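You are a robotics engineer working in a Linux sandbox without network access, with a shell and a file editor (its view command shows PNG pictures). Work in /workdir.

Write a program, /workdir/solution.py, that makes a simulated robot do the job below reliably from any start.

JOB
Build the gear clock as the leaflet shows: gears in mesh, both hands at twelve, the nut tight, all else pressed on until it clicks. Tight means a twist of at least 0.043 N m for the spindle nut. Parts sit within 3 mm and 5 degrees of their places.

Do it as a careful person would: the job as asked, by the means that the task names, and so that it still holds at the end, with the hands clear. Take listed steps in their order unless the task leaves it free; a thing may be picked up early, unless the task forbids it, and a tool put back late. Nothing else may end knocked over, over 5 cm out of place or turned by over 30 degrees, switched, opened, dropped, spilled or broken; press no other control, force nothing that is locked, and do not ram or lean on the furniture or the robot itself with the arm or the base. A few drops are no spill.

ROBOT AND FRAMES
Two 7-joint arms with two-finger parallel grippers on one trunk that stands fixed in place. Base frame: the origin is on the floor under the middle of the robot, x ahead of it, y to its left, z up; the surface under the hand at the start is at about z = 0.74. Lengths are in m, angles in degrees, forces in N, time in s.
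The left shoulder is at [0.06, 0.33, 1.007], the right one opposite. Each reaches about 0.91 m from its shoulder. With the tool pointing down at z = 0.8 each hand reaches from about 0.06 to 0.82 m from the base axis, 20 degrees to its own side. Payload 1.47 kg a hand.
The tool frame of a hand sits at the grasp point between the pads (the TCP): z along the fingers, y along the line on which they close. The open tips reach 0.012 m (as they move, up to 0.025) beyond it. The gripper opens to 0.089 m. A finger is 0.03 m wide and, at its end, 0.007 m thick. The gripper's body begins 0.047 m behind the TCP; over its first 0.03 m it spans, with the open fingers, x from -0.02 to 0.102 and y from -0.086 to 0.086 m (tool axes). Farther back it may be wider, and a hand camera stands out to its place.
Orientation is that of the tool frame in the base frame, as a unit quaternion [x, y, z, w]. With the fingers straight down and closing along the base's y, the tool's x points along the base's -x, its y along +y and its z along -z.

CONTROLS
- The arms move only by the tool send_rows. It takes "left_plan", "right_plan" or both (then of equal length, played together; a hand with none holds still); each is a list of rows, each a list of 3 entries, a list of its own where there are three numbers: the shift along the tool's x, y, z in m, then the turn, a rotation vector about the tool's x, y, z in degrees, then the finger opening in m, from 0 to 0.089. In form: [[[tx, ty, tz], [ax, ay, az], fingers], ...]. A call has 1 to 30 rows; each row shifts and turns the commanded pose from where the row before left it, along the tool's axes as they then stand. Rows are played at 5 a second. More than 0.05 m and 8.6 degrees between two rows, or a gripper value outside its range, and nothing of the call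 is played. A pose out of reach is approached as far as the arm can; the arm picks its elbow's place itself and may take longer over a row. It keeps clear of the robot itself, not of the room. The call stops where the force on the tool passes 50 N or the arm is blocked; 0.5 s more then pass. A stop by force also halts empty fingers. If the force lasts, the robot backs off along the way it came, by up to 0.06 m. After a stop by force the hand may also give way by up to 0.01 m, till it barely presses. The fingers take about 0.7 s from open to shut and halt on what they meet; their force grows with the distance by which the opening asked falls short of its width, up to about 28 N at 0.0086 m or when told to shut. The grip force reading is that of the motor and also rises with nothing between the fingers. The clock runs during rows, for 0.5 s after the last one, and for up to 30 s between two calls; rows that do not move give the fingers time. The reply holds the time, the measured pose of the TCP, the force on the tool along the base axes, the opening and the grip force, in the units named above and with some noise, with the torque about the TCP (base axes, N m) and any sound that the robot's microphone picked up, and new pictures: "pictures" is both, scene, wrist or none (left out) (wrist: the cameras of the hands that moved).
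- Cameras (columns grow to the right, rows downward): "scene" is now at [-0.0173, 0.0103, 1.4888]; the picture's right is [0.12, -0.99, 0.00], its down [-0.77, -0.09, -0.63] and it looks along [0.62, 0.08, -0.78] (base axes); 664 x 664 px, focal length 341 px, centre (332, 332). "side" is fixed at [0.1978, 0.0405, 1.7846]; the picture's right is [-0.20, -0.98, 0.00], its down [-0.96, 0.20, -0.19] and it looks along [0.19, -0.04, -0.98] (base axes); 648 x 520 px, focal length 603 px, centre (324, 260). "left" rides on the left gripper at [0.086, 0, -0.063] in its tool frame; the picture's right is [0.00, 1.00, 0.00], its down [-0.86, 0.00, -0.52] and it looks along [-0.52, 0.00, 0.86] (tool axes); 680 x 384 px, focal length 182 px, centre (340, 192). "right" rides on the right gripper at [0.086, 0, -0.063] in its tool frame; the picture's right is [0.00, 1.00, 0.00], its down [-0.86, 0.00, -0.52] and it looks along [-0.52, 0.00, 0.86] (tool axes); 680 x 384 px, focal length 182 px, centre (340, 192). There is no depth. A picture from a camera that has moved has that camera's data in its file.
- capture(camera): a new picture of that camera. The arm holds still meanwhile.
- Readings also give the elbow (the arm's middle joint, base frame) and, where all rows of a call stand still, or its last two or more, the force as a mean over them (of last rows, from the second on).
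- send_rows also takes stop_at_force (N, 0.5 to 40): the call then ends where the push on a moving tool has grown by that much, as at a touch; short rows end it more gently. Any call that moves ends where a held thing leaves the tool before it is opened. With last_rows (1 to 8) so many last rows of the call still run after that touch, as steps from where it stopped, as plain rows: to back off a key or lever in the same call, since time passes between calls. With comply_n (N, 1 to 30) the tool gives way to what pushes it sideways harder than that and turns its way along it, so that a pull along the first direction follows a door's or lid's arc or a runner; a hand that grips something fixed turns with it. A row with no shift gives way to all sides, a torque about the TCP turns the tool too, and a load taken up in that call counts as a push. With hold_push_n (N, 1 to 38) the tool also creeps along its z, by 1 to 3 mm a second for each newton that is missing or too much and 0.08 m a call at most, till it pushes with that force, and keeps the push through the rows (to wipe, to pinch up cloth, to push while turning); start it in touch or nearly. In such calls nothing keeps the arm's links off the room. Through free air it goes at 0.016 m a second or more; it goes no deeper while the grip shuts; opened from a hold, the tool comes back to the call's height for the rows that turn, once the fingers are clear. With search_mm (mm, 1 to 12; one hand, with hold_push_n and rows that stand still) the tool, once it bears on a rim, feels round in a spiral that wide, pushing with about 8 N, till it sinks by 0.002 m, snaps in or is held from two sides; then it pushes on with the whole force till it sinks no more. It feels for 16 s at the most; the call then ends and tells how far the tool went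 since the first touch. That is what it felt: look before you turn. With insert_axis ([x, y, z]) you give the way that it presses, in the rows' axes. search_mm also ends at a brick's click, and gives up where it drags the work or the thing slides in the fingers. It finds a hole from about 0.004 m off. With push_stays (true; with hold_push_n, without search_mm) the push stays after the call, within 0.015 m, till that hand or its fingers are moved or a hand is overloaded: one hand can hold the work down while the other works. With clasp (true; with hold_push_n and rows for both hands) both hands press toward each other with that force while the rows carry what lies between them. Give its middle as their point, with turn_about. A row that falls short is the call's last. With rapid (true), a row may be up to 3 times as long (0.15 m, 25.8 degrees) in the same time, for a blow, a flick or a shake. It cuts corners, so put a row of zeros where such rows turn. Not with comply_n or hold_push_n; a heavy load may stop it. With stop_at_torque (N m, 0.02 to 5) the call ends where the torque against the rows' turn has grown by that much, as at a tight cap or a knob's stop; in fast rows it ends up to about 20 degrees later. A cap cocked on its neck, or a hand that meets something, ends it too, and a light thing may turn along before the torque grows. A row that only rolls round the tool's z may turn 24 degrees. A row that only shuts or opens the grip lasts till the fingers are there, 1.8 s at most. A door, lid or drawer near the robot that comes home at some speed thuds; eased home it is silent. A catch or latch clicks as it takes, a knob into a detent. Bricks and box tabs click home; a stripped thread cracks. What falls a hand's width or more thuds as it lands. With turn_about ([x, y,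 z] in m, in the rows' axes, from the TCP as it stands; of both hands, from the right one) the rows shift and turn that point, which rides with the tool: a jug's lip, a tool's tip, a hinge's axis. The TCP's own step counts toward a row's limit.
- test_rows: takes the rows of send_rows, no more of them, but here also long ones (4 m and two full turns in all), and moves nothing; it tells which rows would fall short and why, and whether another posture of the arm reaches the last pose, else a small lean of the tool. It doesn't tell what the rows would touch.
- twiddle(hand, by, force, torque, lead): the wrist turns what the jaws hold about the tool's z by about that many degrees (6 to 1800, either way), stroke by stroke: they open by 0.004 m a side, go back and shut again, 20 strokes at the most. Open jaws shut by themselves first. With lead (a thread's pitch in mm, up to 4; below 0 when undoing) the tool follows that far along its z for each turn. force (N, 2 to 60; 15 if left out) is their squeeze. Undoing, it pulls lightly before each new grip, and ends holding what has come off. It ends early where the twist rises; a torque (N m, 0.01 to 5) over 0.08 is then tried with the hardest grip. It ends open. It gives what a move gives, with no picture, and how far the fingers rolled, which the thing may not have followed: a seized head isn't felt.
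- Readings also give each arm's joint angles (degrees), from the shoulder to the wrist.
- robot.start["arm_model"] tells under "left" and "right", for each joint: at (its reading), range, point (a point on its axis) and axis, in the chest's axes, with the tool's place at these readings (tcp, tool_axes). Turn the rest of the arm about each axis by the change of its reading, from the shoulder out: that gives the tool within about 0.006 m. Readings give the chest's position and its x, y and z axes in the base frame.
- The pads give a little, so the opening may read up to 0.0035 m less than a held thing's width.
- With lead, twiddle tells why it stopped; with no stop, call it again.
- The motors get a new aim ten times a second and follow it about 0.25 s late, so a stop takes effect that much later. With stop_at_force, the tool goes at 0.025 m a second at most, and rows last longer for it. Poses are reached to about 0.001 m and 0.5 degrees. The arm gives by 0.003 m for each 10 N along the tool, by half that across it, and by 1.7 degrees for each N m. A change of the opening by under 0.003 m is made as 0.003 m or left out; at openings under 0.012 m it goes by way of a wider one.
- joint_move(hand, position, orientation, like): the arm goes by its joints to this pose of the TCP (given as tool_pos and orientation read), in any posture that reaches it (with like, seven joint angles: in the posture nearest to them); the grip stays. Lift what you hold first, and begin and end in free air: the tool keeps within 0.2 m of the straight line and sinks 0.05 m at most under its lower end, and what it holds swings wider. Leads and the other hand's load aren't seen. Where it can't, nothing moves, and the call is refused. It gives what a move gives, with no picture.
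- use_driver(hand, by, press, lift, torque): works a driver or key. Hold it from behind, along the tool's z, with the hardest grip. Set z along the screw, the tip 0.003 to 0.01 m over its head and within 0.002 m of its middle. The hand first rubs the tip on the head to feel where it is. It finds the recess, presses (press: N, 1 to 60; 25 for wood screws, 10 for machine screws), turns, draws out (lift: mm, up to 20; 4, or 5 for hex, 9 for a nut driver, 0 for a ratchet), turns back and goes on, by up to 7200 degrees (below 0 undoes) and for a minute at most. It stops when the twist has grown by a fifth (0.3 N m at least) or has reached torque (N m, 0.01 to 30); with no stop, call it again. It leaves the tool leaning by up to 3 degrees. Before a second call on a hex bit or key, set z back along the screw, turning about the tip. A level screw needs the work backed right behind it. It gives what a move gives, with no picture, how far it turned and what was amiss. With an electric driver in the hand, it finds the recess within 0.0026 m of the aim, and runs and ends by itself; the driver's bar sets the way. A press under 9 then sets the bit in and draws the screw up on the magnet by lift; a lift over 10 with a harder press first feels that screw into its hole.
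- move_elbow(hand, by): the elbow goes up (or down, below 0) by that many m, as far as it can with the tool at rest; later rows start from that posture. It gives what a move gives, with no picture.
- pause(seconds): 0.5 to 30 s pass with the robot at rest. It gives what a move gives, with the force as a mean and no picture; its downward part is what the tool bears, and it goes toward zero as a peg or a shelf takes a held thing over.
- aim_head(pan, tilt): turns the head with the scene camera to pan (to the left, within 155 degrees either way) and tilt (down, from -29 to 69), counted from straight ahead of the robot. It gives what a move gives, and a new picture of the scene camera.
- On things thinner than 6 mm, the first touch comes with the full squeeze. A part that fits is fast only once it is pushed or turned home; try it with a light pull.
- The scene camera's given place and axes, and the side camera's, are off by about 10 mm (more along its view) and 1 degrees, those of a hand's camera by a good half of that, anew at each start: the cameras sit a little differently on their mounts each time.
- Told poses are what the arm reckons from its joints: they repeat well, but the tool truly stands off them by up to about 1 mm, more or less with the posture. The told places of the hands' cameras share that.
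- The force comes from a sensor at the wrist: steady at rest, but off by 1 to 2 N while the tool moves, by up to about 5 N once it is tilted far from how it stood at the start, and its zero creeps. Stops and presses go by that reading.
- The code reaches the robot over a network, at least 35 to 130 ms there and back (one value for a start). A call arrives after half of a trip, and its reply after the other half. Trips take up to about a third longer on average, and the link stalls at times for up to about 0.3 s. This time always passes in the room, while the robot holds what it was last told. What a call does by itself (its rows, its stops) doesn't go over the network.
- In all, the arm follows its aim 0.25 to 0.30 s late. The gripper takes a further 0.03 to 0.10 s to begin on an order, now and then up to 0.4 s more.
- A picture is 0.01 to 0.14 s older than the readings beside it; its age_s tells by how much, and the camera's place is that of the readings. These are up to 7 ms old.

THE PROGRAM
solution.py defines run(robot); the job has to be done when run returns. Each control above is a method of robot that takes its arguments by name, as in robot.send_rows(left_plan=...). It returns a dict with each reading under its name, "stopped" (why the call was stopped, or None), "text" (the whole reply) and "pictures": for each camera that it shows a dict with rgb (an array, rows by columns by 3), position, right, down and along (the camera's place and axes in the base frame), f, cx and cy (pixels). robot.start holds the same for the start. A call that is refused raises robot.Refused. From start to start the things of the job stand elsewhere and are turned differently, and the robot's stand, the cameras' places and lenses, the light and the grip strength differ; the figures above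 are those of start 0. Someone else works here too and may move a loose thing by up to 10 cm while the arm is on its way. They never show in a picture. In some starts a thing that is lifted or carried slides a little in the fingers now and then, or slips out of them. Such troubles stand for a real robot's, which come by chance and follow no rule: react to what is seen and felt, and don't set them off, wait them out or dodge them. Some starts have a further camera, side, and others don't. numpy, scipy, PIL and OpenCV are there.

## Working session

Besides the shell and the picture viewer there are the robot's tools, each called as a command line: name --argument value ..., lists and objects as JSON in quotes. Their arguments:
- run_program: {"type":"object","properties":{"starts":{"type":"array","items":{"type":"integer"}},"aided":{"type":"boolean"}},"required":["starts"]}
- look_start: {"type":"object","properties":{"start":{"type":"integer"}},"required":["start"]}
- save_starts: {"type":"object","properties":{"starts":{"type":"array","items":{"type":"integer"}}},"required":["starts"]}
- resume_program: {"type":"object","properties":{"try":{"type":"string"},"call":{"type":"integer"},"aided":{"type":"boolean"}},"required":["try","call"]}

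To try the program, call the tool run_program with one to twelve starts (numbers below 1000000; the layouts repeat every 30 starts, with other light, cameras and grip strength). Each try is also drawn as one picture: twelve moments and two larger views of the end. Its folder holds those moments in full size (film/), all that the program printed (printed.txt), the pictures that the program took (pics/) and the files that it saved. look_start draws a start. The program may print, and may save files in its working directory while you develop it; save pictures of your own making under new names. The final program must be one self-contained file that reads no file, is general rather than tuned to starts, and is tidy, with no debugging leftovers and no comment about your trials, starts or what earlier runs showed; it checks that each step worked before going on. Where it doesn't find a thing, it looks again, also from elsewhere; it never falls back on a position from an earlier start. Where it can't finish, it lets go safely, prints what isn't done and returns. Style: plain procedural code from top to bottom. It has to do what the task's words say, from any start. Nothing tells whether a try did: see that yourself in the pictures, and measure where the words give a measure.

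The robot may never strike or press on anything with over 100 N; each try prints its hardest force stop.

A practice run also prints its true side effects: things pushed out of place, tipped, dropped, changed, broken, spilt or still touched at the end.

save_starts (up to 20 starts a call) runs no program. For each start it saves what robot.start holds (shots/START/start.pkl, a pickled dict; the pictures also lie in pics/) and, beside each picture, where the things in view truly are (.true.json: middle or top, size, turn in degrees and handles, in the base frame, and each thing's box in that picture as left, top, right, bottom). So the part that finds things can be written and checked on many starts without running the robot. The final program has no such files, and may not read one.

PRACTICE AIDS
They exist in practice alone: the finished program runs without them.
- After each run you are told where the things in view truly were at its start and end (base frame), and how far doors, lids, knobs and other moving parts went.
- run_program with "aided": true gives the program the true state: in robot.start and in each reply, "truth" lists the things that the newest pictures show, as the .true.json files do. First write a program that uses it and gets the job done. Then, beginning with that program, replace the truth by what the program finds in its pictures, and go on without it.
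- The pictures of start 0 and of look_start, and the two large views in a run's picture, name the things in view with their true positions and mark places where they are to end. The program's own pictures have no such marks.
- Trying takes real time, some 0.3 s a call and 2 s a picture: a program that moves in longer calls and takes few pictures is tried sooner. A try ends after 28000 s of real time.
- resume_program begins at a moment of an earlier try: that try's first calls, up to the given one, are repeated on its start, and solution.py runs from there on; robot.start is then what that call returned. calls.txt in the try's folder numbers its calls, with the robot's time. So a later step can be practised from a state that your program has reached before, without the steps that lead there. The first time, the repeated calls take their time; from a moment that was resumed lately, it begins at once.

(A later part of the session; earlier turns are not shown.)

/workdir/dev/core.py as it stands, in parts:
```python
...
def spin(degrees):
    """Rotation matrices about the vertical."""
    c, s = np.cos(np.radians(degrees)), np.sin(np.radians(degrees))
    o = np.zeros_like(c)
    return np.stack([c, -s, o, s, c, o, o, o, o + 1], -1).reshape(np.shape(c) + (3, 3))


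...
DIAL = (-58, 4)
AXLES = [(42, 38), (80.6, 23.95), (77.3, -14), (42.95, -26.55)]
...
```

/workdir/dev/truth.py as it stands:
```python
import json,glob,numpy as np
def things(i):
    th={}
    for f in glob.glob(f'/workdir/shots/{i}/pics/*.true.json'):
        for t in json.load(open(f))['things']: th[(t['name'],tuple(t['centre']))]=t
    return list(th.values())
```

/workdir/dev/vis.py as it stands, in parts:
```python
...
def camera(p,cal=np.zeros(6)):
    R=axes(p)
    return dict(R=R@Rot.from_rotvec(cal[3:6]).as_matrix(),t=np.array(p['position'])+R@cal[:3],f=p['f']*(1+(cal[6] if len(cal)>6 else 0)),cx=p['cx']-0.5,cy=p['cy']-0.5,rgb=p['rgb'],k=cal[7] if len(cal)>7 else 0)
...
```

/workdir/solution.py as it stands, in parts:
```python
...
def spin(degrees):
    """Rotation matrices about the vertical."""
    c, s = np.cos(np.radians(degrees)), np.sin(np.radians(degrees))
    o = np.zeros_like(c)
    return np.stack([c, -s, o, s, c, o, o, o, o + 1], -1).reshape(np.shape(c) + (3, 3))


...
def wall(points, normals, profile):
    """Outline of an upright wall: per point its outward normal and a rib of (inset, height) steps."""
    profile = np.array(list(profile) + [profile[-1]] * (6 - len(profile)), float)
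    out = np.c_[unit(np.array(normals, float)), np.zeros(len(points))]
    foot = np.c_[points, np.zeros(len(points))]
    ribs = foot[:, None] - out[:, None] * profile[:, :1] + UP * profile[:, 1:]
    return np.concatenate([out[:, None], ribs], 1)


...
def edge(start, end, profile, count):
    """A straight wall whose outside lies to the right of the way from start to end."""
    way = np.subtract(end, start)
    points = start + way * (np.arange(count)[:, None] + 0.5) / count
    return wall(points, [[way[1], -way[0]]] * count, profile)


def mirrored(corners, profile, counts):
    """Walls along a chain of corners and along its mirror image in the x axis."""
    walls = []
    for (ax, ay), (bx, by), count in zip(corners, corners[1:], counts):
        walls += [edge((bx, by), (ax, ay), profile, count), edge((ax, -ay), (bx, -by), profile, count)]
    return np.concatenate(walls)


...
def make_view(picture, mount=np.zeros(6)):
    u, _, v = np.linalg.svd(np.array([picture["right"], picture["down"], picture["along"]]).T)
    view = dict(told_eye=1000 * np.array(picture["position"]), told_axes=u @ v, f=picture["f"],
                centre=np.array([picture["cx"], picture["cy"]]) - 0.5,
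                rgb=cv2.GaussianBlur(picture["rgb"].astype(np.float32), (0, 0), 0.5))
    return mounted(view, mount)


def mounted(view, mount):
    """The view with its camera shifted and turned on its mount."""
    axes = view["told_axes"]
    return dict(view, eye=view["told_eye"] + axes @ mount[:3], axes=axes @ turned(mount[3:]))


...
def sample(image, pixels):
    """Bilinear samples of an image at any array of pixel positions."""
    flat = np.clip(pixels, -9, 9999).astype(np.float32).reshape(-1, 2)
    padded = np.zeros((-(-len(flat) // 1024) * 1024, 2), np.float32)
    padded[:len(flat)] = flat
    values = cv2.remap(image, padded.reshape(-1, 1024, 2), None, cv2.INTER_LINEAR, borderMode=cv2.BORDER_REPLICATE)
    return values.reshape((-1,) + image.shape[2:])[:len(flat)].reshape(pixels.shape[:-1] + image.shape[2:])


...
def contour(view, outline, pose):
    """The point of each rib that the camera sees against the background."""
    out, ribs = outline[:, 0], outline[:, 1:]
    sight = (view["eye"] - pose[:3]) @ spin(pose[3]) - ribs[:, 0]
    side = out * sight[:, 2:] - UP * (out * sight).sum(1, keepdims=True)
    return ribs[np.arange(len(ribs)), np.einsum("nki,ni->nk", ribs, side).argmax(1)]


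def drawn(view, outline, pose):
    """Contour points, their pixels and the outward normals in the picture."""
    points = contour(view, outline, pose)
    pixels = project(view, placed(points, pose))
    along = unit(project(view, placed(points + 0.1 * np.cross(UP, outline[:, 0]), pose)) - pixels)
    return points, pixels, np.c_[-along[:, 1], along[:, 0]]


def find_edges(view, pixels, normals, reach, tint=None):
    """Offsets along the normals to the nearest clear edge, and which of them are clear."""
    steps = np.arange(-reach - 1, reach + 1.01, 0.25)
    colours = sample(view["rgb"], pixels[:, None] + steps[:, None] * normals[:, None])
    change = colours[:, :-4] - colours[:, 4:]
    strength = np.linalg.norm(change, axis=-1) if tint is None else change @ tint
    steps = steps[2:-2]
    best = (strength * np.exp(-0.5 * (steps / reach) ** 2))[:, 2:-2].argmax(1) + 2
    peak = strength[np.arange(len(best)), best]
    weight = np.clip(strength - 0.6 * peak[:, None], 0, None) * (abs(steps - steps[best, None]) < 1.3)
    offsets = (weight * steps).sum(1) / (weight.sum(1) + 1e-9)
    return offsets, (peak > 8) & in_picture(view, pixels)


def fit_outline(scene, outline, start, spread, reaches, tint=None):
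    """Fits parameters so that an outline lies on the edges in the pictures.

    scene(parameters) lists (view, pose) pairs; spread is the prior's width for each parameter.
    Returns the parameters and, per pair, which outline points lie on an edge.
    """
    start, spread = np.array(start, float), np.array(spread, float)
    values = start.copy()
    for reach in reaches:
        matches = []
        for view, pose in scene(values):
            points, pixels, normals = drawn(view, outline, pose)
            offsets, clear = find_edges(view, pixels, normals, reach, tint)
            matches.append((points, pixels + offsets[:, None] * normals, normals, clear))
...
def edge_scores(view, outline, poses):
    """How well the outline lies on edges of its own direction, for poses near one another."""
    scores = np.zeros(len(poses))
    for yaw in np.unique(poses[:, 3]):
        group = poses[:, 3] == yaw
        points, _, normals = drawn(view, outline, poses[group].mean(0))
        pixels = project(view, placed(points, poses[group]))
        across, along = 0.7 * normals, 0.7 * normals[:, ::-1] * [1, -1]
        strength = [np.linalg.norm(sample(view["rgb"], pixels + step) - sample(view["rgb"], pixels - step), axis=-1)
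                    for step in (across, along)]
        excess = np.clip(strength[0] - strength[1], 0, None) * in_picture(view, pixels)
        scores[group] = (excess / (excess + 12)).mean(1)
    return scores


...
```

View /workdir/dev/a.png

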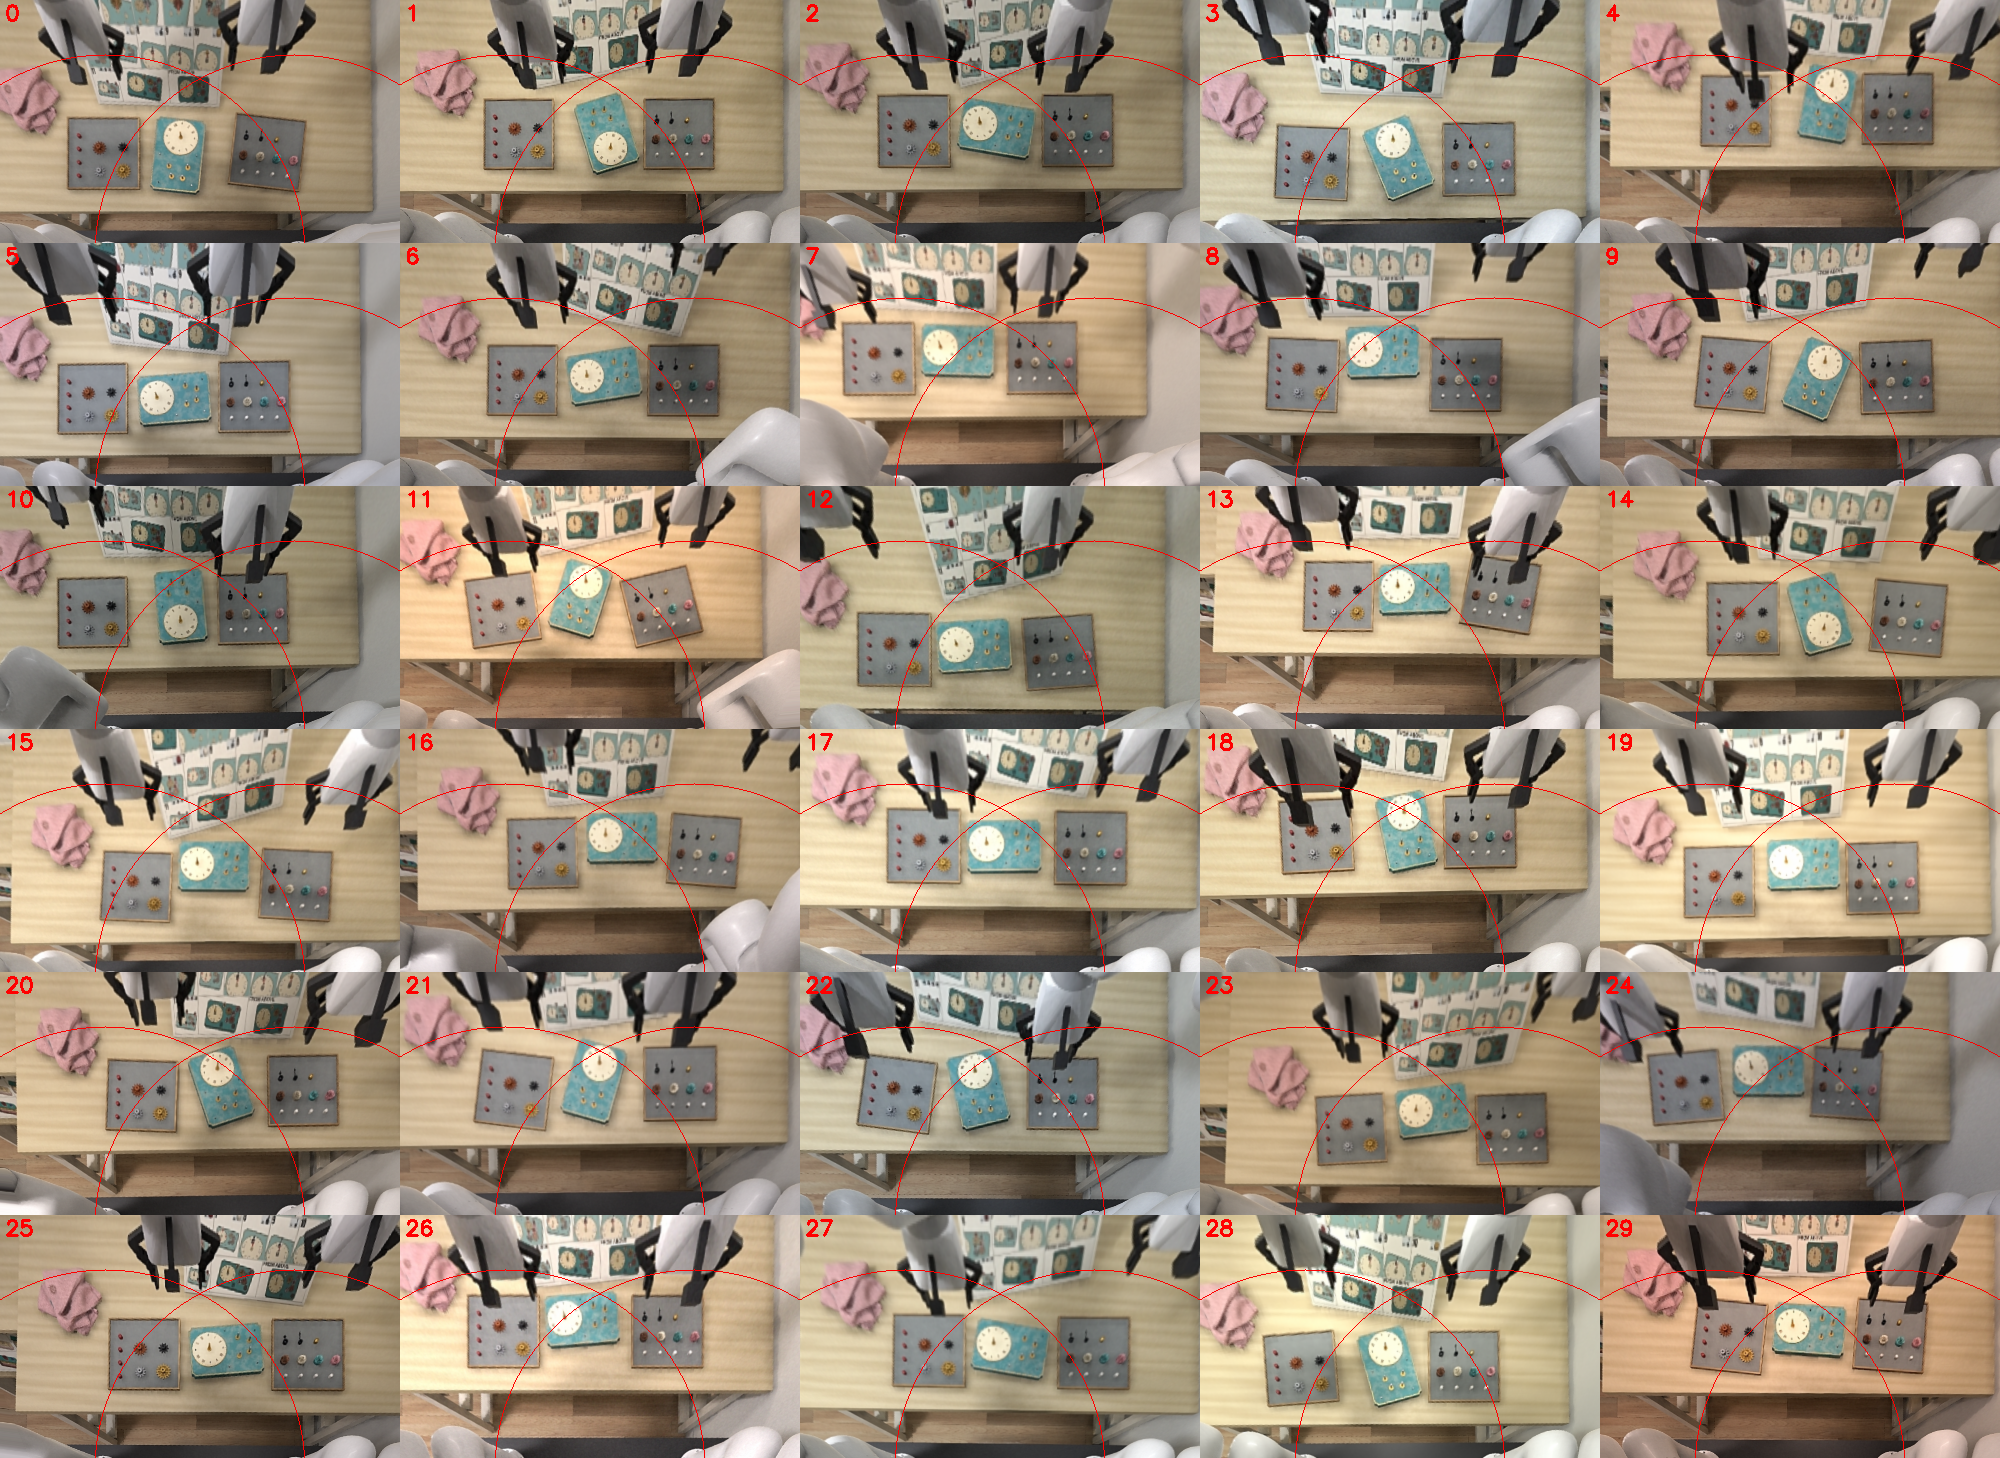

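```bash
cd /workdir; cat > dev/t5.py <<'EOF'
import sys; sys.path.insert(0,'dev')
exec(open('dev/core.py').read())
from truth import things
import pickle
np.set_printoptions(linewidth=200,suppress=True)
P=np.array(AXLES+[DIAL+47*spin(a)[:2,0] for a in (90,0,-90,180)]+[DIAL,(-1,64),(6,-61),(102,-55.8),(102,56.3)])
print('   ax x4, pearls x4, dial, roses x4')
for i in range(30):
    t=[x for x in things(i) if 'plaque' in x['name']][0]
    c=np.array(t['centre'][:2])*1000; yaw=[v for k,v in t.items() if 'turn' in k or 'yaw' in k][0]
    W=c+P@spin(yaw)[:2,:2].T
    dl=np.linalg.norm(W-[60,330],axis=1); dr=np.linalg.norm(W-[60,-330],axis=1)
    own=np.r_[dl[:4],dr[4:]]
    s=pickle.load(open(f'shots/{i}/start.pkl','rb'))
    if own.max()>680: print(i,c.round(),yaw,'own',own.round().astype(int),'best max',np.minimum(dl,dr).max().round(), np.minimum(dl,dr).argmax())
s=pickle.load(open(f'shots/0/start.pkl','rb'))
print(s['arm_model']['right'])
for i in range(30):
    s=pickle.load(open(f'shots/{i}/start.pkl','rb')); print(i,s['left_tool_pos'],s['left_joint angles'],s['right_tool_pos'],s['right_joint angles'], s['chest position'])
EOF
python3 dev/t5.py
```

```text
   ax x4, pearls x4, dial, roses x4
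7 [551. 118.] -92.0 own [586 590 555 528 742 675 678 744 709 712 618 554 643] best max 629.0 12
8 [553.  64.] -88.0 own [614 624 592 561 707 641 635 702 670 684 579 528 626] best max 626.0 12
10 [539.  80.] 4.0 own [559 600 614 591 619 624 558 552 588 670 601 687 746] best max 656.0 11
11 [590.  63.] 163.0 own [560 519 515 547 658 663 729 724 693 610 707 654 556] best max 698.0 7
13 [601. -24.] -88.0 own [702 714 683 652 694 630 614 680 654 679 565 529 635] best max 679.0 9
16 [571. -87.] -90.0 own [716 731 701 668 638 574 556 622 597 625 509 477 585] best max 638.0 4
18 [579. -22.] -169.0 own [627 592 564 578 644 613 673 702 657 586 621 533 489] best max 702.0 7
22 [536.  68.] -166.0 own [541 506 479 494 654 629 692 715 672 596 644 561 504] best max 627.0 7
23 [488. -96.] -82.0 own [660 683 660 624 557 495 473 537 515 548 429 407 517] best max 557.0 4
24 [617. 102.] -90.0 own [653 658 623 596 781 715 710 777 745 757 654 600 696] best max 696.0 12
26 [565.  72.] -86.0 own [622 632 599 569 721 655 647 713 683 700 593 544 645] best max 645.0 12
{'at': [30.38, -4.97, -0.17, 109.86, 0.18, 75.04, -149.69], 'range': [[-175.0, 175.0], [-116.0, 118.0], [-175.0, 175.0], [-3.0, 181.0], [-175.0, 175.0], [-95.0, 178.0], [-175.0, 175.0]], 'point': [[0.06, -0.33, 0.0], [0.06, -0.33, 0.0], [0.0381, -0.3428, 0.2919], [0.0833, -0.3165, 0.2964], [0.3865, -0.1399, 0.2833], [0.3865, -0.1399, 0.2833], [0.4522, -0.1014, 0.1864]], 'axis': [[0.0, 0.0, 1.0], [-0.5058, 0.8627, 0.0], [-0.0747, -0.0438, 0.9962], [-0.5033, 0.8641, 0.0003], [0.8351, 0.4864, -0.2571], [-0.5026, 0.8645, 0.0032], [-0.0007, 0.0033, -1.0]], 'slides': [False, False, False, False, False, False, False], 'tcp': [0.4521, -0.1009, 0.0366], 'tool_axes': [[-1.0, 0.0024, 0.0007], [0.0024, 1.0, 0.0033], [-0.0007, 0.0033, -1.0]]}
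0 [0.4836, 0.256, 0.9867] [34.6, -9.0, -23.3, 122.6, -3.9, 65.7, -166.9] [0.4521, -0.1011, 1.0438] [30.4, -5.0, -0.2, 109.9, 0.2, 75.0, -149.7] [-0.0001, 0.0, 1.0069]
1 [0.4403, 0.1418, 1.008] [40.0, -10.2, -12.7, 120.8, -2.4, 69.2, -151.6] [0.4367, -0.1533, 1.0366] [83.2, -20.3, -50.1, 117.8, -15.8, 76.1, -141.1] [-0.0, -0.0, 1.007]
2 [0.4378, 0.1504, 1.0083] [39.8, -11.5, -13.3, 122.0, -2.7, 69.1, -152.1] [0.4403, -0.143, 0.9983] [83.4, -16.7, -51.8, 122.0, -14.2, 69.2, -142.1] [-0.0001, -0.0001, 1.0069]
3 [0.4198, 0.1955, 1.0549] [38.4, -19.2, -15.1, 121.1, -5.0, 77.5, -154.7] [0.3614, -0.15, 1.0915] [58.2, -26.6, -20.8, 119.9, -9.2, 85.3, -139.8] [-0.0002, 0.0, 1.0072]
4 [0.3818, 0.088, 1.0612] [49.6, -15.2, -11.0, 116.9, -3.0, 78.0, -140.4] [0.4555, -0.277, 1.0227] [85.6, -39.9, -59.9, 121.4, -34.1, 82.7, -142.4] [0.0, -0.0001, 1.0069]
5 [0.3989, 0.2362, 1.0694] [76.8, -38.8, -43.7, 122.6, -25.6, 87.7, -138.5] [0.3885, -0.0515, 1.0714] [36.0, -9.5, 3.9, 110.0, 0.7, 79.5, -140.2] [-0.0, -0.0001, 1.007]
6 [0.4409, 0.1407, 1.0265] [40.2, -10.5, -12.7, 118.1, -2.4, 72.2, -151.5] [0.5975, -0.2135, 0.985] [-29.4, 21.1, 49.5, 94.9, -16.7, 71.8, -156.5] [-0.0001, -0.0001, 1.0071]
7 [0.4532, 0.329, 0.9875] [-63.5, -28.9, 54.7, 128.2, 24.5, 71.3, 159.1] [0.4519, -0.1013, 1.0152] [30.4, -4.5, -0.1, 114.0, -0.1, 70.6, -149.7] [-0.0002, 0.0, 1.0069]
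8 [0.4096, 0.2158, 1.0606] [37.3, -22.7, -15.7, 122.9, -6.1, 79.0, -156.0] [0.5651, -0.225, 0.9889] [-56.7, 39.2, 88.7, 101.3, -39.9, 80.4, -140.6] [0.0, 0.0001, 1.0069]
9 [0.3673, 0.1356, 1.089] [61.2, -24.3, -22.6, 118.5, -9.2, 84.3, -138.6] [0.5445, -0.307, 1.0004] [104.1, -31.7, -85.7, 107.5, -32.5, 77.4, -152.9] [-0.0, -0.0002, 1.007]
10 [0.5825, 0.3011, 0.9876] [-53.7, 19.7, 65.4, 101.3, -18.9, 71.1, -163.3] [0.3848, -0.0717, 1.0613] [40.9, -12.5, -2.2, 114.7, -0.5, 77.8, -141.1] [-0.0, -0.0, 1.007]
11 [0.493, 0.2052, 0.9848] [105.7, -31.6, -76.4, 116.9, -32.0, 73.9, -138.7] [0.5488, -0.2074, 0.9913] [-57.7, 38.3, 91.3, 103.7, -39.0, 80.1, -138.1] [-0.0, -0.0001, 1.0071]
12 [0.3774, 0.2677, 1.0914] [45.8, -33.8, -24.6, 123.8, -13.4, 87.6, -154.4] [0.4525, -0.0981, 1.0046] [30.4, -3.9, 0.2, 115.1, 0.0, 68.8, -149.4] [0.0, -0.0, 1.0069]
13 [0.4313, 0.1677, 1.0761] [39.4, -14.7, -13.6, 113.9, -3.5, 80.5, -153.3] [0.4178, -0.1991, 1.0297] [80.1, -31.3, -48.3, 124.6, -23.3, 78.5, -138.7] [0.0001, 0.0002, 1.0072]
14 [0.4515, 0.1022, 1.0069] [27.3, -4.5, 2.9, 115.3, 0.2, 69.2, -149.9] [0.3675, -0.2808, 1.0896] [72.1, -47.8, -38.8, 124.2, -27.9, 95.8, -139.4] [-0.0002, 0.0, 1.0071]
15 [0.4312, 0.1683, 1.0192] [39.3, -14.5, -14.2, 123.0, -3.7, 71.2, -153.2] [0.4381, -0.292, 0.9947] [71.2, -34.7, -54.0, 129.3, -28.4, 74.8, -149.4] [0.0001, 0.0001, 1.0072]
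16 [0.5088, 0.1008, 1.0318] [5.5, 5.2, 22.7, 100.5, -2.1, 74.6, -151.4] [0.4759, -0.3665, 1.0616] [-61.0, -19.2, 47.7, 113.7, 14.3, 79.8, 162.6] [0.0001, -0.0002, 1.0069]
17 [0.4515, 0.1014, 0.9872] [27.1, -3.7, 3.1, 117.8, 0.2, 66.0, -149.9] [0.4694, -0.2781, 1.0099] [93.0, -44.7, -65.0, 120.0, -39.8, 84.4, -139.0] [-0.0, 0.0, 1.007]
18 [0.3619, 0.149, 1.0842] [61.5, -27.1, -23.4, 121.0, -10.5, 84.3, -138.5] [0.4202, -0.1938, 1.0466] [81.7, -30.6, -48.3, 121.4, -22.7, 80.8, -138.5] [0.0, -0.0001, 1.0068]
19 [0.4224, 0.189, 1.022] [38.6, -17.9, -15.2, 125.4, -4.9, 72.0, -154.4] [0.4199, -0.1952, 1.0268] [80.5, -30.3, -48.7, 124.5, -22.9, 77.7, -138.9] [0.0, -0.0001, 1.0072]
20 [0.4837, 0.0796, 1.0315] [20.4, 2.6, 10.5, 103.3, -0.5, 74.1, -149.0] [0.3776, -0.2672, 1.0922] [73.7, -44.7, -39.8, 122.3, -27.0, 94.5, -139.2] [-0.0002, 0.0001, 1.007]
21 [0.4294, 0.1725, 1.0552] [39.5, -15.6, -14.3, 118.1, -3.9, 77.1, -153.4] [0.3726, -0.121, 1.0851] [60.8, -21.7, -21.8, 117.3, -7.9, 83.0, -138.6] [0.0001, 0.0, 1.0071]
22 [0.4019, 0.2301, 1.0627] [82.8, -41.0, -47.0, 122.6, -28.8, 88.5, -135.1] [0.4469, -0.1195, 0.9909] [36.5, -6.5, -7.6, 120.0, -0.9, 66.3, -150.7] [0.0, -0.0001, 1.0069]
23 [0.4527, 0.0956, 1.0143] [27.1, -3.8, 3.7, 113.4, 0.2, 70.5, -149.3] [0.5567, -0.3586, 0.9975] [102.7, -37.3, -86.8, 104.7, -37.9, 80.2, -155.7] [-0.0, -0.0001, 1.007]
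24 [0.474, 0.3382, 0.9861] [-69.8, -25.3, 60.2, 124.8, 23.2, 70.0, 159.6] [0.446, -0.1256, 1.0304] [46.0, -8.6, -16.9, 115.4, -2.6, 72.8, -149.9] [0.0, 0.0, 1.007]
25 [0.4608, 0.0414, 1.0201] [25.1, 3.1, 10.9, 104.6, -0.6, 72.4, -143.7] [0.4512, -0.2818, 1.0331] [65.8, -26.9, -48.5, 122.1, -20.3, 77.3, -154.7] [-0.0001, -0.0001, 1.0071]
26 [0.4125, 0.2083, 1.02] [73.7, -30.5, -44.6, 127.5, -21.5, 76.3, -141.4] [0.3699, -0.1285, 1.0744] [61.3, -23.4, -22.7, 120.2, -8.9, 81.6, -138.4] [0.0, 0.0002, 1.007]
27 [0.4464, 0.1226, 0.9863] [40.4, -6.6, -11.7, 120.9, -1.5, 65.6, -150.5] [0.4731, -0.3199, 1.0452] [65.9, -24.3, -53.8, 116.8, -19.8, 78.8, -161.4] [-0.0, 0.0001, 1.0071]
28 [0.4894, 0.2133, 0.9854] [103.7, -33.0, -74.7, 117.8, -33.0, 74.7, -138.5] [0.4346, -0.158, 1.0129] [83.1, -21.3, -51.1, 122.0, -17.2, 72.5, -140.7] [-0.0002, 0.0, 1.007]
29 [0.3672, 0.1369, 1.082] [61.2, -24.6, -22.7, 119.8, -9.5, 83.2, -138.3] [0.4098, -0.2156, 1.0276] [78.4, -35.1, -47.3, 126.9, -25.4, 79.6, -138.3] [0.0, -0.0001, 1.007]
```

```bash
cd /workdir; mkdir -p src; cat > src/10_head.py <<'EOF'
"""Builds the gear clock. Lengths are in mm and angles in degrees; a pose is x, y, z and the turn about the vertical."""
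from types import SimpleNamespace

import cv2
import numpy as np
from scipy.optimize import least_squares
from scipy.spatial.transform import Rotation

UP = np.array([0.0, 0.0, 1.0])
DOWN = np.diag([-1.0, 1.0, -1.0])
STILL = np.zeros(3)


# Geometry

def spin(degrees):
    """Rotation matrices about the vertical."""
    c, s = np.cos(np.radians(degrees)), np.sin(np.radians(degrees))
    o = np.zeros_like(c)
    return np.stack([c, -s, o, s, c, o, o, o, o + 1], -1).reshape(np.shape(c) + (3, 3))


def turned(rotvec):
    return Rotation.from_rotvec(rotvec, degrees=True).as_matrix()


def turn_of(matrix):
    return Rotation.from_matrix(matrix).as_rotvec(degrees=True)


def unit(v):
    return v / (np.linalg.norm(v, axis=-1, keepdims=True) + 1e-12)


def bearing(v):
    return np.degrees(np.arctan2(v[1], v[0]))


def wrapped(angle, period=360):
    return (angle + period / 2) % period - period / 2


def apart(a, b):
    """The horizontal distance between points."""
    return np.linalg.norm(np.asarray(a)[..., :2] - np.asarray(b)[..., :2], axis=-1)


def placed(points, pose):
    """Points of a thing in the base frame."""
    return points @ np.swapaxes(spin(pose[..., 3]), -1, -2) + pose[..., None, :3]


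def on_plaque(plaque, spot, height=0.0):
    return plaque[:3] + spin(plaque[3]) @ [spot[0], spot[1], height]


# Outlines of the things

def wall(points, normals, profile):
    """Outline of an upright wall: per point its outward normal and a rib of (inset, height) steps."""
    profile = np.array(list(profile) + [profile[-1]] * (6 - len(profile)), float)
    out = np.c_[unit(np.array(normals, float)), np.zeros(len(points))]
    foot = np.c_[points, np.zeros(len(points))]
    ribs = foot[:, None] - out[:, None] * profile[:, :1] + UP * profile[:, 1:]
    return np.concatenate([out[:, None], ribs], 1)


def ring(radius, profile, count, centre=(0, 0)):
    out = spin(np.arange(count) * 360 / count)[:, :2, 0]
    return wall(np.add(centre, radius * out), out, profile)


def edge(start, end, profile, count):
    """A straight wall whose outside lies to the right of the way from start to end."""
    way = np.subtract(end, start)
    points = start + way * (np.arange(count)[:, None] + 0.5) / count
    return wall(points, [[way[1], -way[0]]] * count, profile)


def mirrored(corners, profile, counts):
    """Walls along a chain of corners and along its mirror image in the x axis."""
    walls = []
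    for (ax, ay), (bx, by), count in zip(corners, corners[1:], counts):
        walls += [edge((bx, by), (ax, ay), profile, count), edge((ax, -ay), (bx, -by), profile, count)]
    return np.concatenate(walls)


def dome(height, depth, radius):
    angles = np.radians([0, 20, 40, 60, 80])
    return [(0, 0)] + list(zip(radius * (1 - np.cos(angles)), height - depth + depth * np.sin(angles)))


def gear_outline(teeth):
    pitch = 1.5 * teeth
    tooth = mirrored([(pitch - 3, 1.9), (pitch - 0.5, 1.9), (pitch + 2.5, 0.65)], [(0, 0), (0, 3.5)], [1, 2])
    tip = edge((pitch + 2.5, -0.6), (pitch + 2.5, 0.6), [(0, 0), (0, 3.5)], 1)
    rim = [np.concatenate([tooth, tip]) @ spin(360 * k / teeth).T for k in range(teeth)]
    return np.concatenate(rim + [ring(7.7, [(0, 12.7)], 24), ring(3.1, [(0, 12.7)], 16)])


FLAT = [(0, 0)]
WARM = np.array([1, -0.5, -0.5])
DIAL = (-58, 4)
AXLES = [(42, 38), (80.6, 23.95), (77.3, -14), (42.95, -26.55)]
PLAQUE = np.concatenate(
    [ring(59.35, [(0, 0), (0, 2.3)], 120, DIAL)] + [ring(8, [(0, 0), (0, 1.1)], 24, axle) for axle in AXLES]
    + [edge((-108, 80.45), (108, 80.45), FLAT, 70), edge((108, -80.45), (-108, -80.45), FLAT, 70),
       edge((120.55, 68), (120.55, -68), FLAT, 44), edge((-120.55, -68), (-120.55, 68), FLAT, 44)])
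BARE_SPOTS = [(54, -58), (55, 64), (-103, -64), (-103, 68)]
EOF
cat > src/20_pictures.py <<'EOF'


# Pictures

def make_view(picture, mount=np.zeros(6)):
    u, _, v = np.linalg.svd(np.array([picture["right"], picture["down"], picture["along"]]).T)
    view = dict(told_eye=1000 * np.array(picture["position"]), told_axes=u @ v, f=picture["f"],
                centre=np.array([picture["cx"], picture["cy"]]) - 0.5,
                rgb=cv2.GaussianBlur(picture["rgb"].astype(np.float32), (0, 0), 0.5))
    return mounted(view, mount)


def mounted(view, mount):
    """The view with its camera shifted and turned on its mount."""
    axes = view["told_axes"]
    return dict(view, eye=view["told_eye"] + axes @ mount[:3], axes=axes @ turned(mount[3:]))


def project(view, points):
    local = (points - view["eye"]) @ view["axes"]
    return local[..., :2] / np.maximum(local[..., 2:], 1e-3) * view["f"] + view["centre"]


def in_picture(view, pixels):
    height, width = view["rgb"].shape[:2]
    return ((pixels > 3) & (pixels < [width - 4, height - 4])).all(-1)


def sample(image, pixels):
    """Bilinear samples of an image at any array of pixel positions."""
    flat = np.clip(pixels, -9, 9999).astype(np.float32).reshape(-1, 2)
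    padded = np.zeros((-(-len(flat) // 1024) * 1024, 2), np.float32)
    padded[:len(flat)] = flat
    values = cv2.remap(image, padded.reshape(-1, 1024, 2), None, cv2.INTER_LINEAR, borderMode=cv2.BORDER_REPLICATE)
    return values.reshape((-1,) + image.shape[2:])[:len(flat)].reshape(pixels.shape[:-1] + image.shape[2:])


def level_grid(centre, half, step):
    """A square of points at the height of its centre."""
    shifts = step * np.arange(-(half // step), half // step + 1)
    return centre[:3] + np.stack(np.meshgrid(shifts, shifts, [0], indexing="ij"), -1)[:, :, 0]


def contour(view, outline, pose):
    """The point of each rib that the camera sees against the background."""
    out, ribs = outline[:, 0], outline[:, 1:]
    sight = (view["eye"] - pose[:3]) @ spin(pose[3]) - ribs[:, 0]
    side = out * sight[:, 2:] - UP * (out * sight).sum(1, keepdims=True)
    return ribs[np.arange(len(ribs)), np.einsum("nki,ni->nk", ribs, side).argmax(1)]


def drawn(view, outline, pose):
    """Contour points, their pixels and the outward normals in the picture."""
    points = contour(view, outline, pose)
    pixels = project(view, placed(points, pose))
    along = unit(project(view, placed(points + 0.1 * np.cross(UP, outline[:, 0]), pose)) - pixels)
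    return points, pixels, np.c_[-along[:, 1], along[:, 0]]


def find_edges(view, pixels, normals, reach, tint=None):
    """Offsets along the normals to the nearest clear edge, and which of them are clear."""
    steps = np.arange(-reach - 1, reach + 1.01, 0.25)
    colours = sample(view["rgb"], pixels[:, None] + steps[:, None] * normals[:, None])
    change = colours[:, :-4] - colours[:, 4:]
    strength = np.linalg.norm(change, axis=-1) if tint is None else change @ tint
    steps = steps[2:-2]
    best = (strength * np.exp(-0.5 * (steps / reach) ** 2))[:, 2:-2].argmax(1) + 2
    peak = strength[np.arange(len(best)), best]
    weight = np.clip(strength - 0.6 * peak[:, None], 0, None) * (abs(steps - steps[best, None]) < 1.3)
    offsets = (weight * steps).sum(1) / (weight.sum(1) + 1e-9)
    return offsets, (peak > 8) & in_picture(view, pixels)


def fit_outline(scene, outline, start, spread, reaches, tint=None, prior=None):
    """Fits parameters so that an outline lies on the edges in the pictures.

    scene(parameters) lists (view, pose) pairs; spread is the width of the prior for each parameter.
    Returns the parameters and, per pair, which outline points lie on an edge.
    """
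    values, spread = np.array(start, float), np.array(spread, float)
    prior = values if prior is None else prior
    for reach in reaches:
        matches = []
        for view, pose in scene(values):
            points, pixels, normals = drawn(view, outline, pose)
            offsets, clear = find_edges(view, pixels, normals, reach, tint)
            matches.append((points, pixels + offsets[:, None] * normals, normals, clear))

        def misses(trial):
            return np.concatenate([((project(view, placed(points, pose)) - found) * normals).sum(1)
                                   for (view, pose), (points, found, normals, _) in zip(scene(trial), matches)])

        clear = np.concatenate([match[3] for match in matches])
        scale = max(0.35, reach / 4)
        miss = misses(values)
        slope = np.stack([(misses(values + step) - miss) / 1e-3 for step in 1e-3 * np.eye(len(values))], 1)
        slope[~clear] = 0
        change = np.zeros(len(values))
        for _ in range(4):
            weight = 0.3 / (scale ** 2 + (miss + slope @ change) ** 2)
            change = -np.linalg.solve(slope.T @ (slope * weight[:, None]) + np.diag(spread ** -2),
                                      slope.T @ (weight * miss) + (values - prior) / spread ** 2)
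        values = values + change
    return values, (clear & (abs(misses(values)) < 0.6)).reshape(len(matches), -1)


def edge_scores(view, outline, poses):
    """How well the outline lies on edges of its own direction, for poses near one another."""
    scores = np.zeros(len(poses))
    for yaw in np.unique(poses[:, 3]):
        group = poses[:, 3] == yaw
        points, _, normals = drawn(view, outline, poses[group].mean(0))
        pixels = project(view, placed(points, poses[group]))
        across, along = 0.7 * normals, 0.7 * normals[:, ::-1] * [1, -1]
        strength = [np.linalg.norm(sample(view["rgb"], pixels + step) - sample(view["rgb"], pixels - step), axis=-1)
                    for step in (across, along)]
        excess = np.clip(strength[0] - strength[1], 0, None) * in_picture(view, pixels)
        scores[group] = (excess / (excess + 12)).mean(1)
    return scores


def around(pose, reach, step, turns=(0,)):
    shifts = np.arange(-reach, reach + 1e-6, step)
    return pose + np.array([[x, y, 0, turn] for turn in turns for x in shifts for y in shifts])
EOF
cat > src/30_plaque.py <<'EOF'


# Seeing the plaque

def spot_plaque(view, centre, half):
    """The rough pose of a teal board with a pale dial near a point, or None."""
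    grid = level_grid(centre, half + 160, 4)
    pixels = project(view, grid)
    colours = sample(view["rgb"], pixels)
    teal = (colours[..., 1:].min(-1) - colours[..., 0]) / (colours.sum(-1) + 30)
    teal = (np.clip((teal - 0.06) / 0.03, -1, 1) * in_picture(view, pixels)).astype(np.float32)
    best, pose = 0.9, None
    for yaw in range(0, 360, 4):
        local = level_grid(STILL, 160, 4) @ spin(yaw)
        beyond = (abs(local[..., :2]) - [125, 85]).max(-1)
        dial = apart(local, DIAL) < 59
        board, fringe = (beyond < 0) & ~dial, (beyond > 0) & (beyond < 16)
        pattern = board / board.sum() - dial / dial.sum() / 2 - fringe / fringe.sum() / 2
        scores = cv2.matchTemplate(teal, pattern.astype(np.float32), cv2.TM_CCORR)
        if scores.max() > best:
            row, column = np.unravel_index(scores.argmax(), scores.shape)
            best, pose = scores.max(), np.r_[grid[row + 40, column + 40], yaw]
    log("spot", best, pose)  #dev
    return pose


def fit_plaque(view, guess, spread, reaches):
    """The plaque's pose from its dial, washers and border, or None if too little of them fits."""
    pose, fitting = fit_outline(lambda trial: [(view, trial)], PLAQUE, guess, spread, reaches, WARM)
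    log("  plaque", pose, fitting[0, :120].sum(), fitting[0, 120:216].sum(), fitting[0, 216:].sum())  #dev
    return pose if fitting[0, :120].sum() >= 25 and fitting[0, 216:].sum() >= 40 else None


def see_plaque(view, near, height_spread):
    """Finds the plaque afresh in a picture of a hand's camera."""
    pose = spot_plaque(view, near, 120)
    if pose is None:
        return None
    return fit_plaque(view, pose, [8, 8, height_spread, 4], [10, 8, 6, 4, 3, 2, 1.5, 1.5])


def fit_mount(sightings, height):
    """The plaque's pose and the camera's error on its mount, from (view, pose as seen) pairs."""
    corners = np.array([[x, y, 0] for x in (-90, 0, 90) for y in (-60, 0, 60)])
    prior = np.r_[sightings[0][1][:2], height, sightings[0][1][3], np.zeros(6)]
    spread = np.array([30, 30, 0.01, 5, 6, 6, 6, 0.7, 0.7, 0.7])

    def scene(trial):
        return [(mounted(view, trial[4:]), trial[:4]) for view, _ in sightings]

    def misses(trial):
        gaps = [(placed(corners, pose) - view["eye"]) @ view["axes"] - (placed(corners, seen) - old["eye"]) @ old["axes"]
                for (view, pose), (old, seen) in zip(scene(trial), sightings)]
        return np.r_[np.ravel(gaps), (trial - prior) / spread]

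    rough = least_squares(misses, prior, loss="soft_l1").x
    values, fitting = fit_outline(scene, PLAQUE, rough, spread, [4, 3, 2, 1.5, 1.5, 1.2], WARM, prior)
    log("mount", rough, values, fitting.sum(1))  #dev
    return values[:4], values[4:], fitting.sum(1).min() > 100
EOF
cat > src/50_motion.py <<'EOF'


# Moving an arm

def make_arm(robot, name, side):
    arm = SimpleNamespace(robot=robot, name=name, side=side, shoulder=np.array([60, 330 * side]), mount=np.zeros(6))
    read(arm, robot.start)
    arm.aim, arm.aim_axes, arm.opening = arm.at, arm.axes, min(arm.gap, 89)
    return arm


def read(arm, reply):
    """Takes the arm's readings from a reply."""
    arm.at = 1000 * np.array(reply[arm.name + "_tool_pos"])
    arm.axes = Rotation.from_quat(reply[arm.name + "_orientation"]).as_matrix()
    arm.gap = 1000 * reply[arm.name + "_finger_gap"]
    arm.twist = reply[arm.name + "_moment"][2]
    arm.joints = reply[arm.name + "_joint angles"]
    arm.stopped = reply.get("stopped")
    arm.clicked = "snap" in str(reply.get("heard"))
    if reply.get("heard") or (arm.stopped and "as much as was asked" not in arm.stopped): log("   !!", reply.get("heard"), arm.stopped)  #dev


def play(arm, rows, **options):
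    plan = [[(shift / 1000).tolist(), turn.tolist(), arm.opening / 1000] for shift, turn in rows]
    read(arm, arm.robot.send_rows(**{arm.name + "_plan": plan}, **options))


def facing(yaw):
    """Tool axes with the fingers straight down; at yaw 0 the camera is on the robot's side."""
    return spin(yaw) @ DOWN


def yaw_of(axes):
    return bearing(axes[:, 1]) - 90 if axes[0, 1] < 0 or axes[1, 1] > 0 else bearing(axes[:, 1]) + 270


def glide(arm, goal, axes=None, step=40, turn_step=8, rest=1, **options):
    """Moves the tool on a straight line and keeps track of the commanded pose. Tells if it ran to the end."""
    start, start_axes = arm.aim, arm.aim_axes
    way = np.asarray(goal, float) - start
    turn = STILL if axes is None else turn_of(start_axes.T @ axes)
    count = max(1, int(np.ceil(max(np.linalg.norm(way) / step, np.linalg.norm(turn) / turn_step))))
    rows = [((start_axes @ turned(turn * i / count)).T @ way / count, turn / count) for i in range(count)]
    rows += [(STILL, STILL)] * rest
    share = 1
    for first in range(0, len(rows), 30):
        play(arm, rows[first:first + 30], **options)
        if arm.stopped:
            whole, done = np.r_[way, turn], np.r_[arm.at - start, turn_of(start_axes.T @ arm.axes)]
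            share = np.clip(done @ whole / (whole @ whole + 1e-9), -1, 1)
            break
    arm.aim, arm.aim_axes = start + share * way, start_axes @ turned(share * turn)
    return not arm.stopped


def go(arm, goal, yaw=None, step=40):
    """Moves through free air, by the short way round the robot's side. Tells if the tool got there."""
    axes = arm.aim_axes if yaw is None else facing(yaw)
    if yaw is not None and abs(yaw - yaw_of(arm.aim_axes)) > 170:
        glide(arm, (arm.aim + goal) / 2, facing((yaw + yaw_of(arm.aim_axes)) / 2), step, rest=0)
    for _ in range(3):
        glide(arm, goal, axes, step)
        if np.linalg.norm(arm.at - goal) < 3 and np.linalg.norm(turn_of(arm.axes.T @ axes)) < 2:
            return True
        log("   go short", arm.name, goal, arm.at, turn_of(arm.axes.T @ axes), arm.joints)  #dev
        play(arm, [(STILL, STILL)] * 3)
        arm.aim, arm.aim_axes = arm.at, arm.axes
    return False


def set_fingers(arm, opening):
    arm.opening = opening
    play(arm, [(STILL, STILL)] * 2)


def lower(arm, depth, force, step=2):
    """Goes straight down until the push has grown by a force. Tells if it met something."""
    return not glide(arm, arm.aim - depth * UP, step=step, rest=0, stop_at_force=force)


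def look(arm):
    return make_view(arm.robot.capture(camera=arm.name)["pictures"][arm.name], arm.mount)


def within_reach(arm, point, reach):
    """The point, drawn toward the shoulder if it lies farther from it than the reach."""
    way = point[:2] - arm.shoulder
    return np.r_[arm.shoulder + unit(way) * min(np.linalg.norm(way), reach), point[2]]


def easy_yaw(arm, point):
    """A yaw that keeps the camera on the robot's side and the wrist away from its limit."""
    return arm.side * max(0, arm.side * bearing(point[:2] - arm.shoulder) + 40)


def park_place(arm):
    return np.array([300.0, 300 * arm.side, 980])


def unwind(arm):
    """Draws the arm back and gives it a posture with the elbow up and room to turn the wrist."""
    go(arm, park_place(arm), arm.side * (40 if arm.joints[6] < 0 else -40))
    axes = facing(40 * arm.side)
    read(arm, arm.robot.joint_move(hand=arm.name, position=(park_place(arm) / 1000).tolist(),
                                   orientation=Rotation.from_matrix(axes).as_quat().tolist(),
                                   like=[7, -45, 0, 150, 0, 70, -135]))
    arm.aim, arm.aim_axes = park_place(arm), axes
    log("unwound", arm.at, arm.joints)  #dev
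EOF
cat > dev/log.py <<'EOF'


np.set_printoptions(suppress=True, linewidth=220, precision=2)
def log(*a):
    with open('log.txt', 'a') as f: print(*[round(float(x), 2) if isinstance(x, (float, np.floating)) else x for x in a], file=f)
EOF
cat > dev/e6.py <<'EOF'


def run(robot):
    arms=[make_arm(robot,'left',1),make_arm(robot,'right',-1)]
    for arm in arms: unwind(arm)
    plaque=spot_plaque(make_view(robot.capture(camera='scene')['pictures']['scene']),np.array([500,0,759.]),300)
    for arm in arms:
        sightings=[]
        for yaw,h in ((15,150),(70,150),(125,150),(125,75),(70,75),(15,75)):
            p=within_reach(arm,plaque[:3]+h*UP,640)
            go(arm,p,arm.side*yaw); v=look(arm); log(arm.at,arm.joints)
            pose=see_plaque(v,plaque[:3],8)
            if pose is not None: sightings.append((v,pose))
        pl,arm.mount,ok=fit_mount(sightings,759)
        spot=min((on_plaque(pl,s) for s in BARE_SPOTS),key=lambda p:apart(p,arm.shoulder))
        arm.opening=0; go(arm,spot+75*UP,easy_yaw(arm,spot)); go(arm,spot+38*UP)
        t=lower(arm,25,3,1); log('touch',t,arm.at,arm.at[2]-25.1, arm.at-arm.aim)
        go(arm,spot+75*UP); arm.opening=89
        log('RESULT',arm.name,list(pl),list(arm.mount))
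        for dx,dy,h in ((0,270,140),(-40,220,75),(60,300,75)):
            p=within_reach(arm,plaque[:3]+[dx,dy*arm.side,h],660)
            arm.opening=89 if h>100 else 36
            go(arm,p,easy_yaw(arm,p)); look(arm); log(arm.at,arm.joints)
        go(arm,park_place(arm),40*arm.side)
EOF
cat src/10_head.py dev/log.py src/20_pictures.py src/30_plaque.py src/50_motion.py dev/e6.py > solution.py
cat > dev/t6.py <<'EOF'
import sys,pickle,time; sys.path.insert(0,'dev')
for f in ('10_head','20_pictures','30_plaque'): exec(open(f'src/{f}.py').read())
from truth import things
np.set_printoptions(suppress=True, linewidth=220, precision=2)
def log(*a): print(*a,end=' ')
for i in range(30):
    s=pickle.load(open(f'shots/{i}/start.pkl','rb')); t=[x for x in things(i) if 'plaque' in x['name']][0]
    t0=time.time(); p=spot_plaque(make_view(s['pictures']['scene']),np.array([500,0,759.]),300)
    print(i,p[:2]-1000*np.array(t['centre'][:2]),wrapped(p[3]-[v for k,v in t.items() if 'turn' in k or 'yaw' in k][0]),round(time.time()-t0,2))
EOF
python3 dev/t6.py
```

```text
spot 1.3000199 [400.  76. 759. 176.] 0 [-19. -10.] 2.0 0.1
spot 1.1628628 [480. -24. 759.  16.] 1 [ 3. -6.] -1.0 0.09
spot 1.3477504 [496.  12. 759. 264.] 2 [13.  4.] 4.0 0.09
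spot 1.4899707 [392.   4. 759. 204.] 3 [10.  3.] 2.0 0.09
spot 1.2016487 [580. -96. 759. 172.] 4 [-12. -20.] 2.0 0.09
spot 1.3834047 [400.  92. 759. 272.] 5 [-21. -13.] -2.0 0.09
spot 1.2601755 [480. -12. 759. 280.] 6 [-10. -17.] 1.0 0.09
spot 0.9 None Traceback (most recent call last):
  File "/workdir/dev/t6.py", line 9, in <module>
    print(i,p[:2]-1000*np.array(t['centre'][:2]),wrapped(p[3]-[v for k,v in t.items() if 'turn' in k or 'yaw' in k][0]),round(time.time()-t0,2))
            ~^^^^
TypeError: 'NoneType' object is not subscriptable
```

```bash
cd /workdir; python3 - <<'EOF'
import re
s=open('src/30_plaque.py').read()
a=s.index('    teal = (colours'); b=s.index('    best, pose')
s=s[:a]+'''    seen = in_picture(view, pixels)
    teal = np.log((colours[..., 1:].min(-1) + 15) / (colours[..., 0] + 15))
    warm, cold = np.percentile(teal[seen], [10, 99])
    teal = (np.clip((teal - 0.35 * warm - 0.65 * cold) / (0.15 * (cold - warm)), -1, 1) * seen).astype(np.float32)
'''+s[b:]
open('src/30_plaque.py','w').write(s)
EOF
python3 dev/t6.py
```

```text
spot 1.4788101 [400.  76. 759. 176.] 0 [-19. -10.] 2.0 0.09
spot 1.4380691 [476. -20. 759.  20.] 1 [-1. -2.] 3.0 0.09
spot 1.4895649 [492.  16. 759. 260.] 2 [9. 8.] 0.0 0.09
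spot 1.5272124 [392.   4. 759. 204.] 3 [10.  3.] 2.0 0.09
spot 1.5042357 [580. -92. 759. 168.] 4 [-12. -16.] -2.0 0.08
spot 1.4505706 [400.  92. 759. 272.] 5 [-21. -13.] -2.0 0.09
spot 1.4585619 [480. -12. 759. 280.] 6 [-10. -17.] 1.0 0.09
spot 1.5221627 [568. 148. 759. 268.] 7 [17. 30.] 0.0 0.09
spot 1.5544219 [564.  60. 759. 272.] 8 [11. -4.] 0.0 0.09
spot 1.4699445 [468. -56. 759. 156.] 9 [ -1. -11.] -1.0 0.09
spot 1.4540315 [520.  68. 759.   4.] 10 [-19. -12.] 0.0 0.09
spot 1.1799333 [548.  68. 759. 164.] 11 [-42.   5.] 1.0 0.09
spot 1.5007486 [388.  92. 759. 272.] 12 [-3. 19.] -2.0 0.09
spot 1.510937 [580. -48. 759. 272.] 13 [-21. -24.] 0.0 0.08
spot 1.5248389 [496. -68. 759.  16.] 14 [7. 1.] 1.0 0.08
spot 1.4857147 [464. -48. 759. 268.] 15 [-28. -13.] -1.0 0.08
spot 1.455906 [564. -76. 759. 272.] 16 [-7. 11.] 2.0 0.08
spot 1.5345252 [536. -12. 759. 272.] 17 [ 9. 15.] 1.0 0.08
spot 1.5360903 [584. -20. 759. 192.] 18 [5. 2.] 1.0 0.08
spot 1.3057572 [472.  -8. 759. 272.] 19 [-8. -7.] 2.0 0.08
spot 1.4736702 [540. -72. 759. 196.] 20 [-2. 12.] -2.0 0.09
spot 1.5757632 [564.  24. 759. 164.] 21 [29.  3.] 0.0 0.09
spot 1.5607756 [536.  80. 759. 192.] 22 [ 0. 12.] -2.0 0.09
spot 1.3645074 [ 464. -112.  759.  280.] 23 [-24. -16.] 2.0 0.09
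spot 1.5006008 [596. 112. 759. 268.] 24 [-21.  10.] -2.0 0.09
spot 1.4799109 [468. -88. 759. 272.] 25 [-21.   2.] -3.0 0.09
spot 1.5024647 [576.  64. 759. 272.] 26 [11. -8.] -2.0 0.09
spot 1.4943101 [476. -32. 759. 260.] 27 [-9.  3.] -1.0 0.09
spot 1.4391619 [416.  40. 759. 196.] 28 [-12.   3.] 1.0 0.09
spot 1.4935775 [540. -32. 759. 264.] 29 [-6.  5.] -2.0 0.09
```

```bash
cd /workdir; python3 - <<'EOF'
s=open('src/50_motion.py').read()
s=s.replace("return bearing(axes[:, 1]) - 90 if axes[0, 1] < 0 or axes[1, 1] > 0 else bearing(axes[:, 1]) + 270","return bearing(-axes[:, 0])")
open('src/50_motion.py','w').write(s)
EOF
cat src/10_head.py dev/log.py src/20_pictures.py src/30_plaque.py src/50_motion.py dev/e6.py > solution.py
```

```text
(no output)
```

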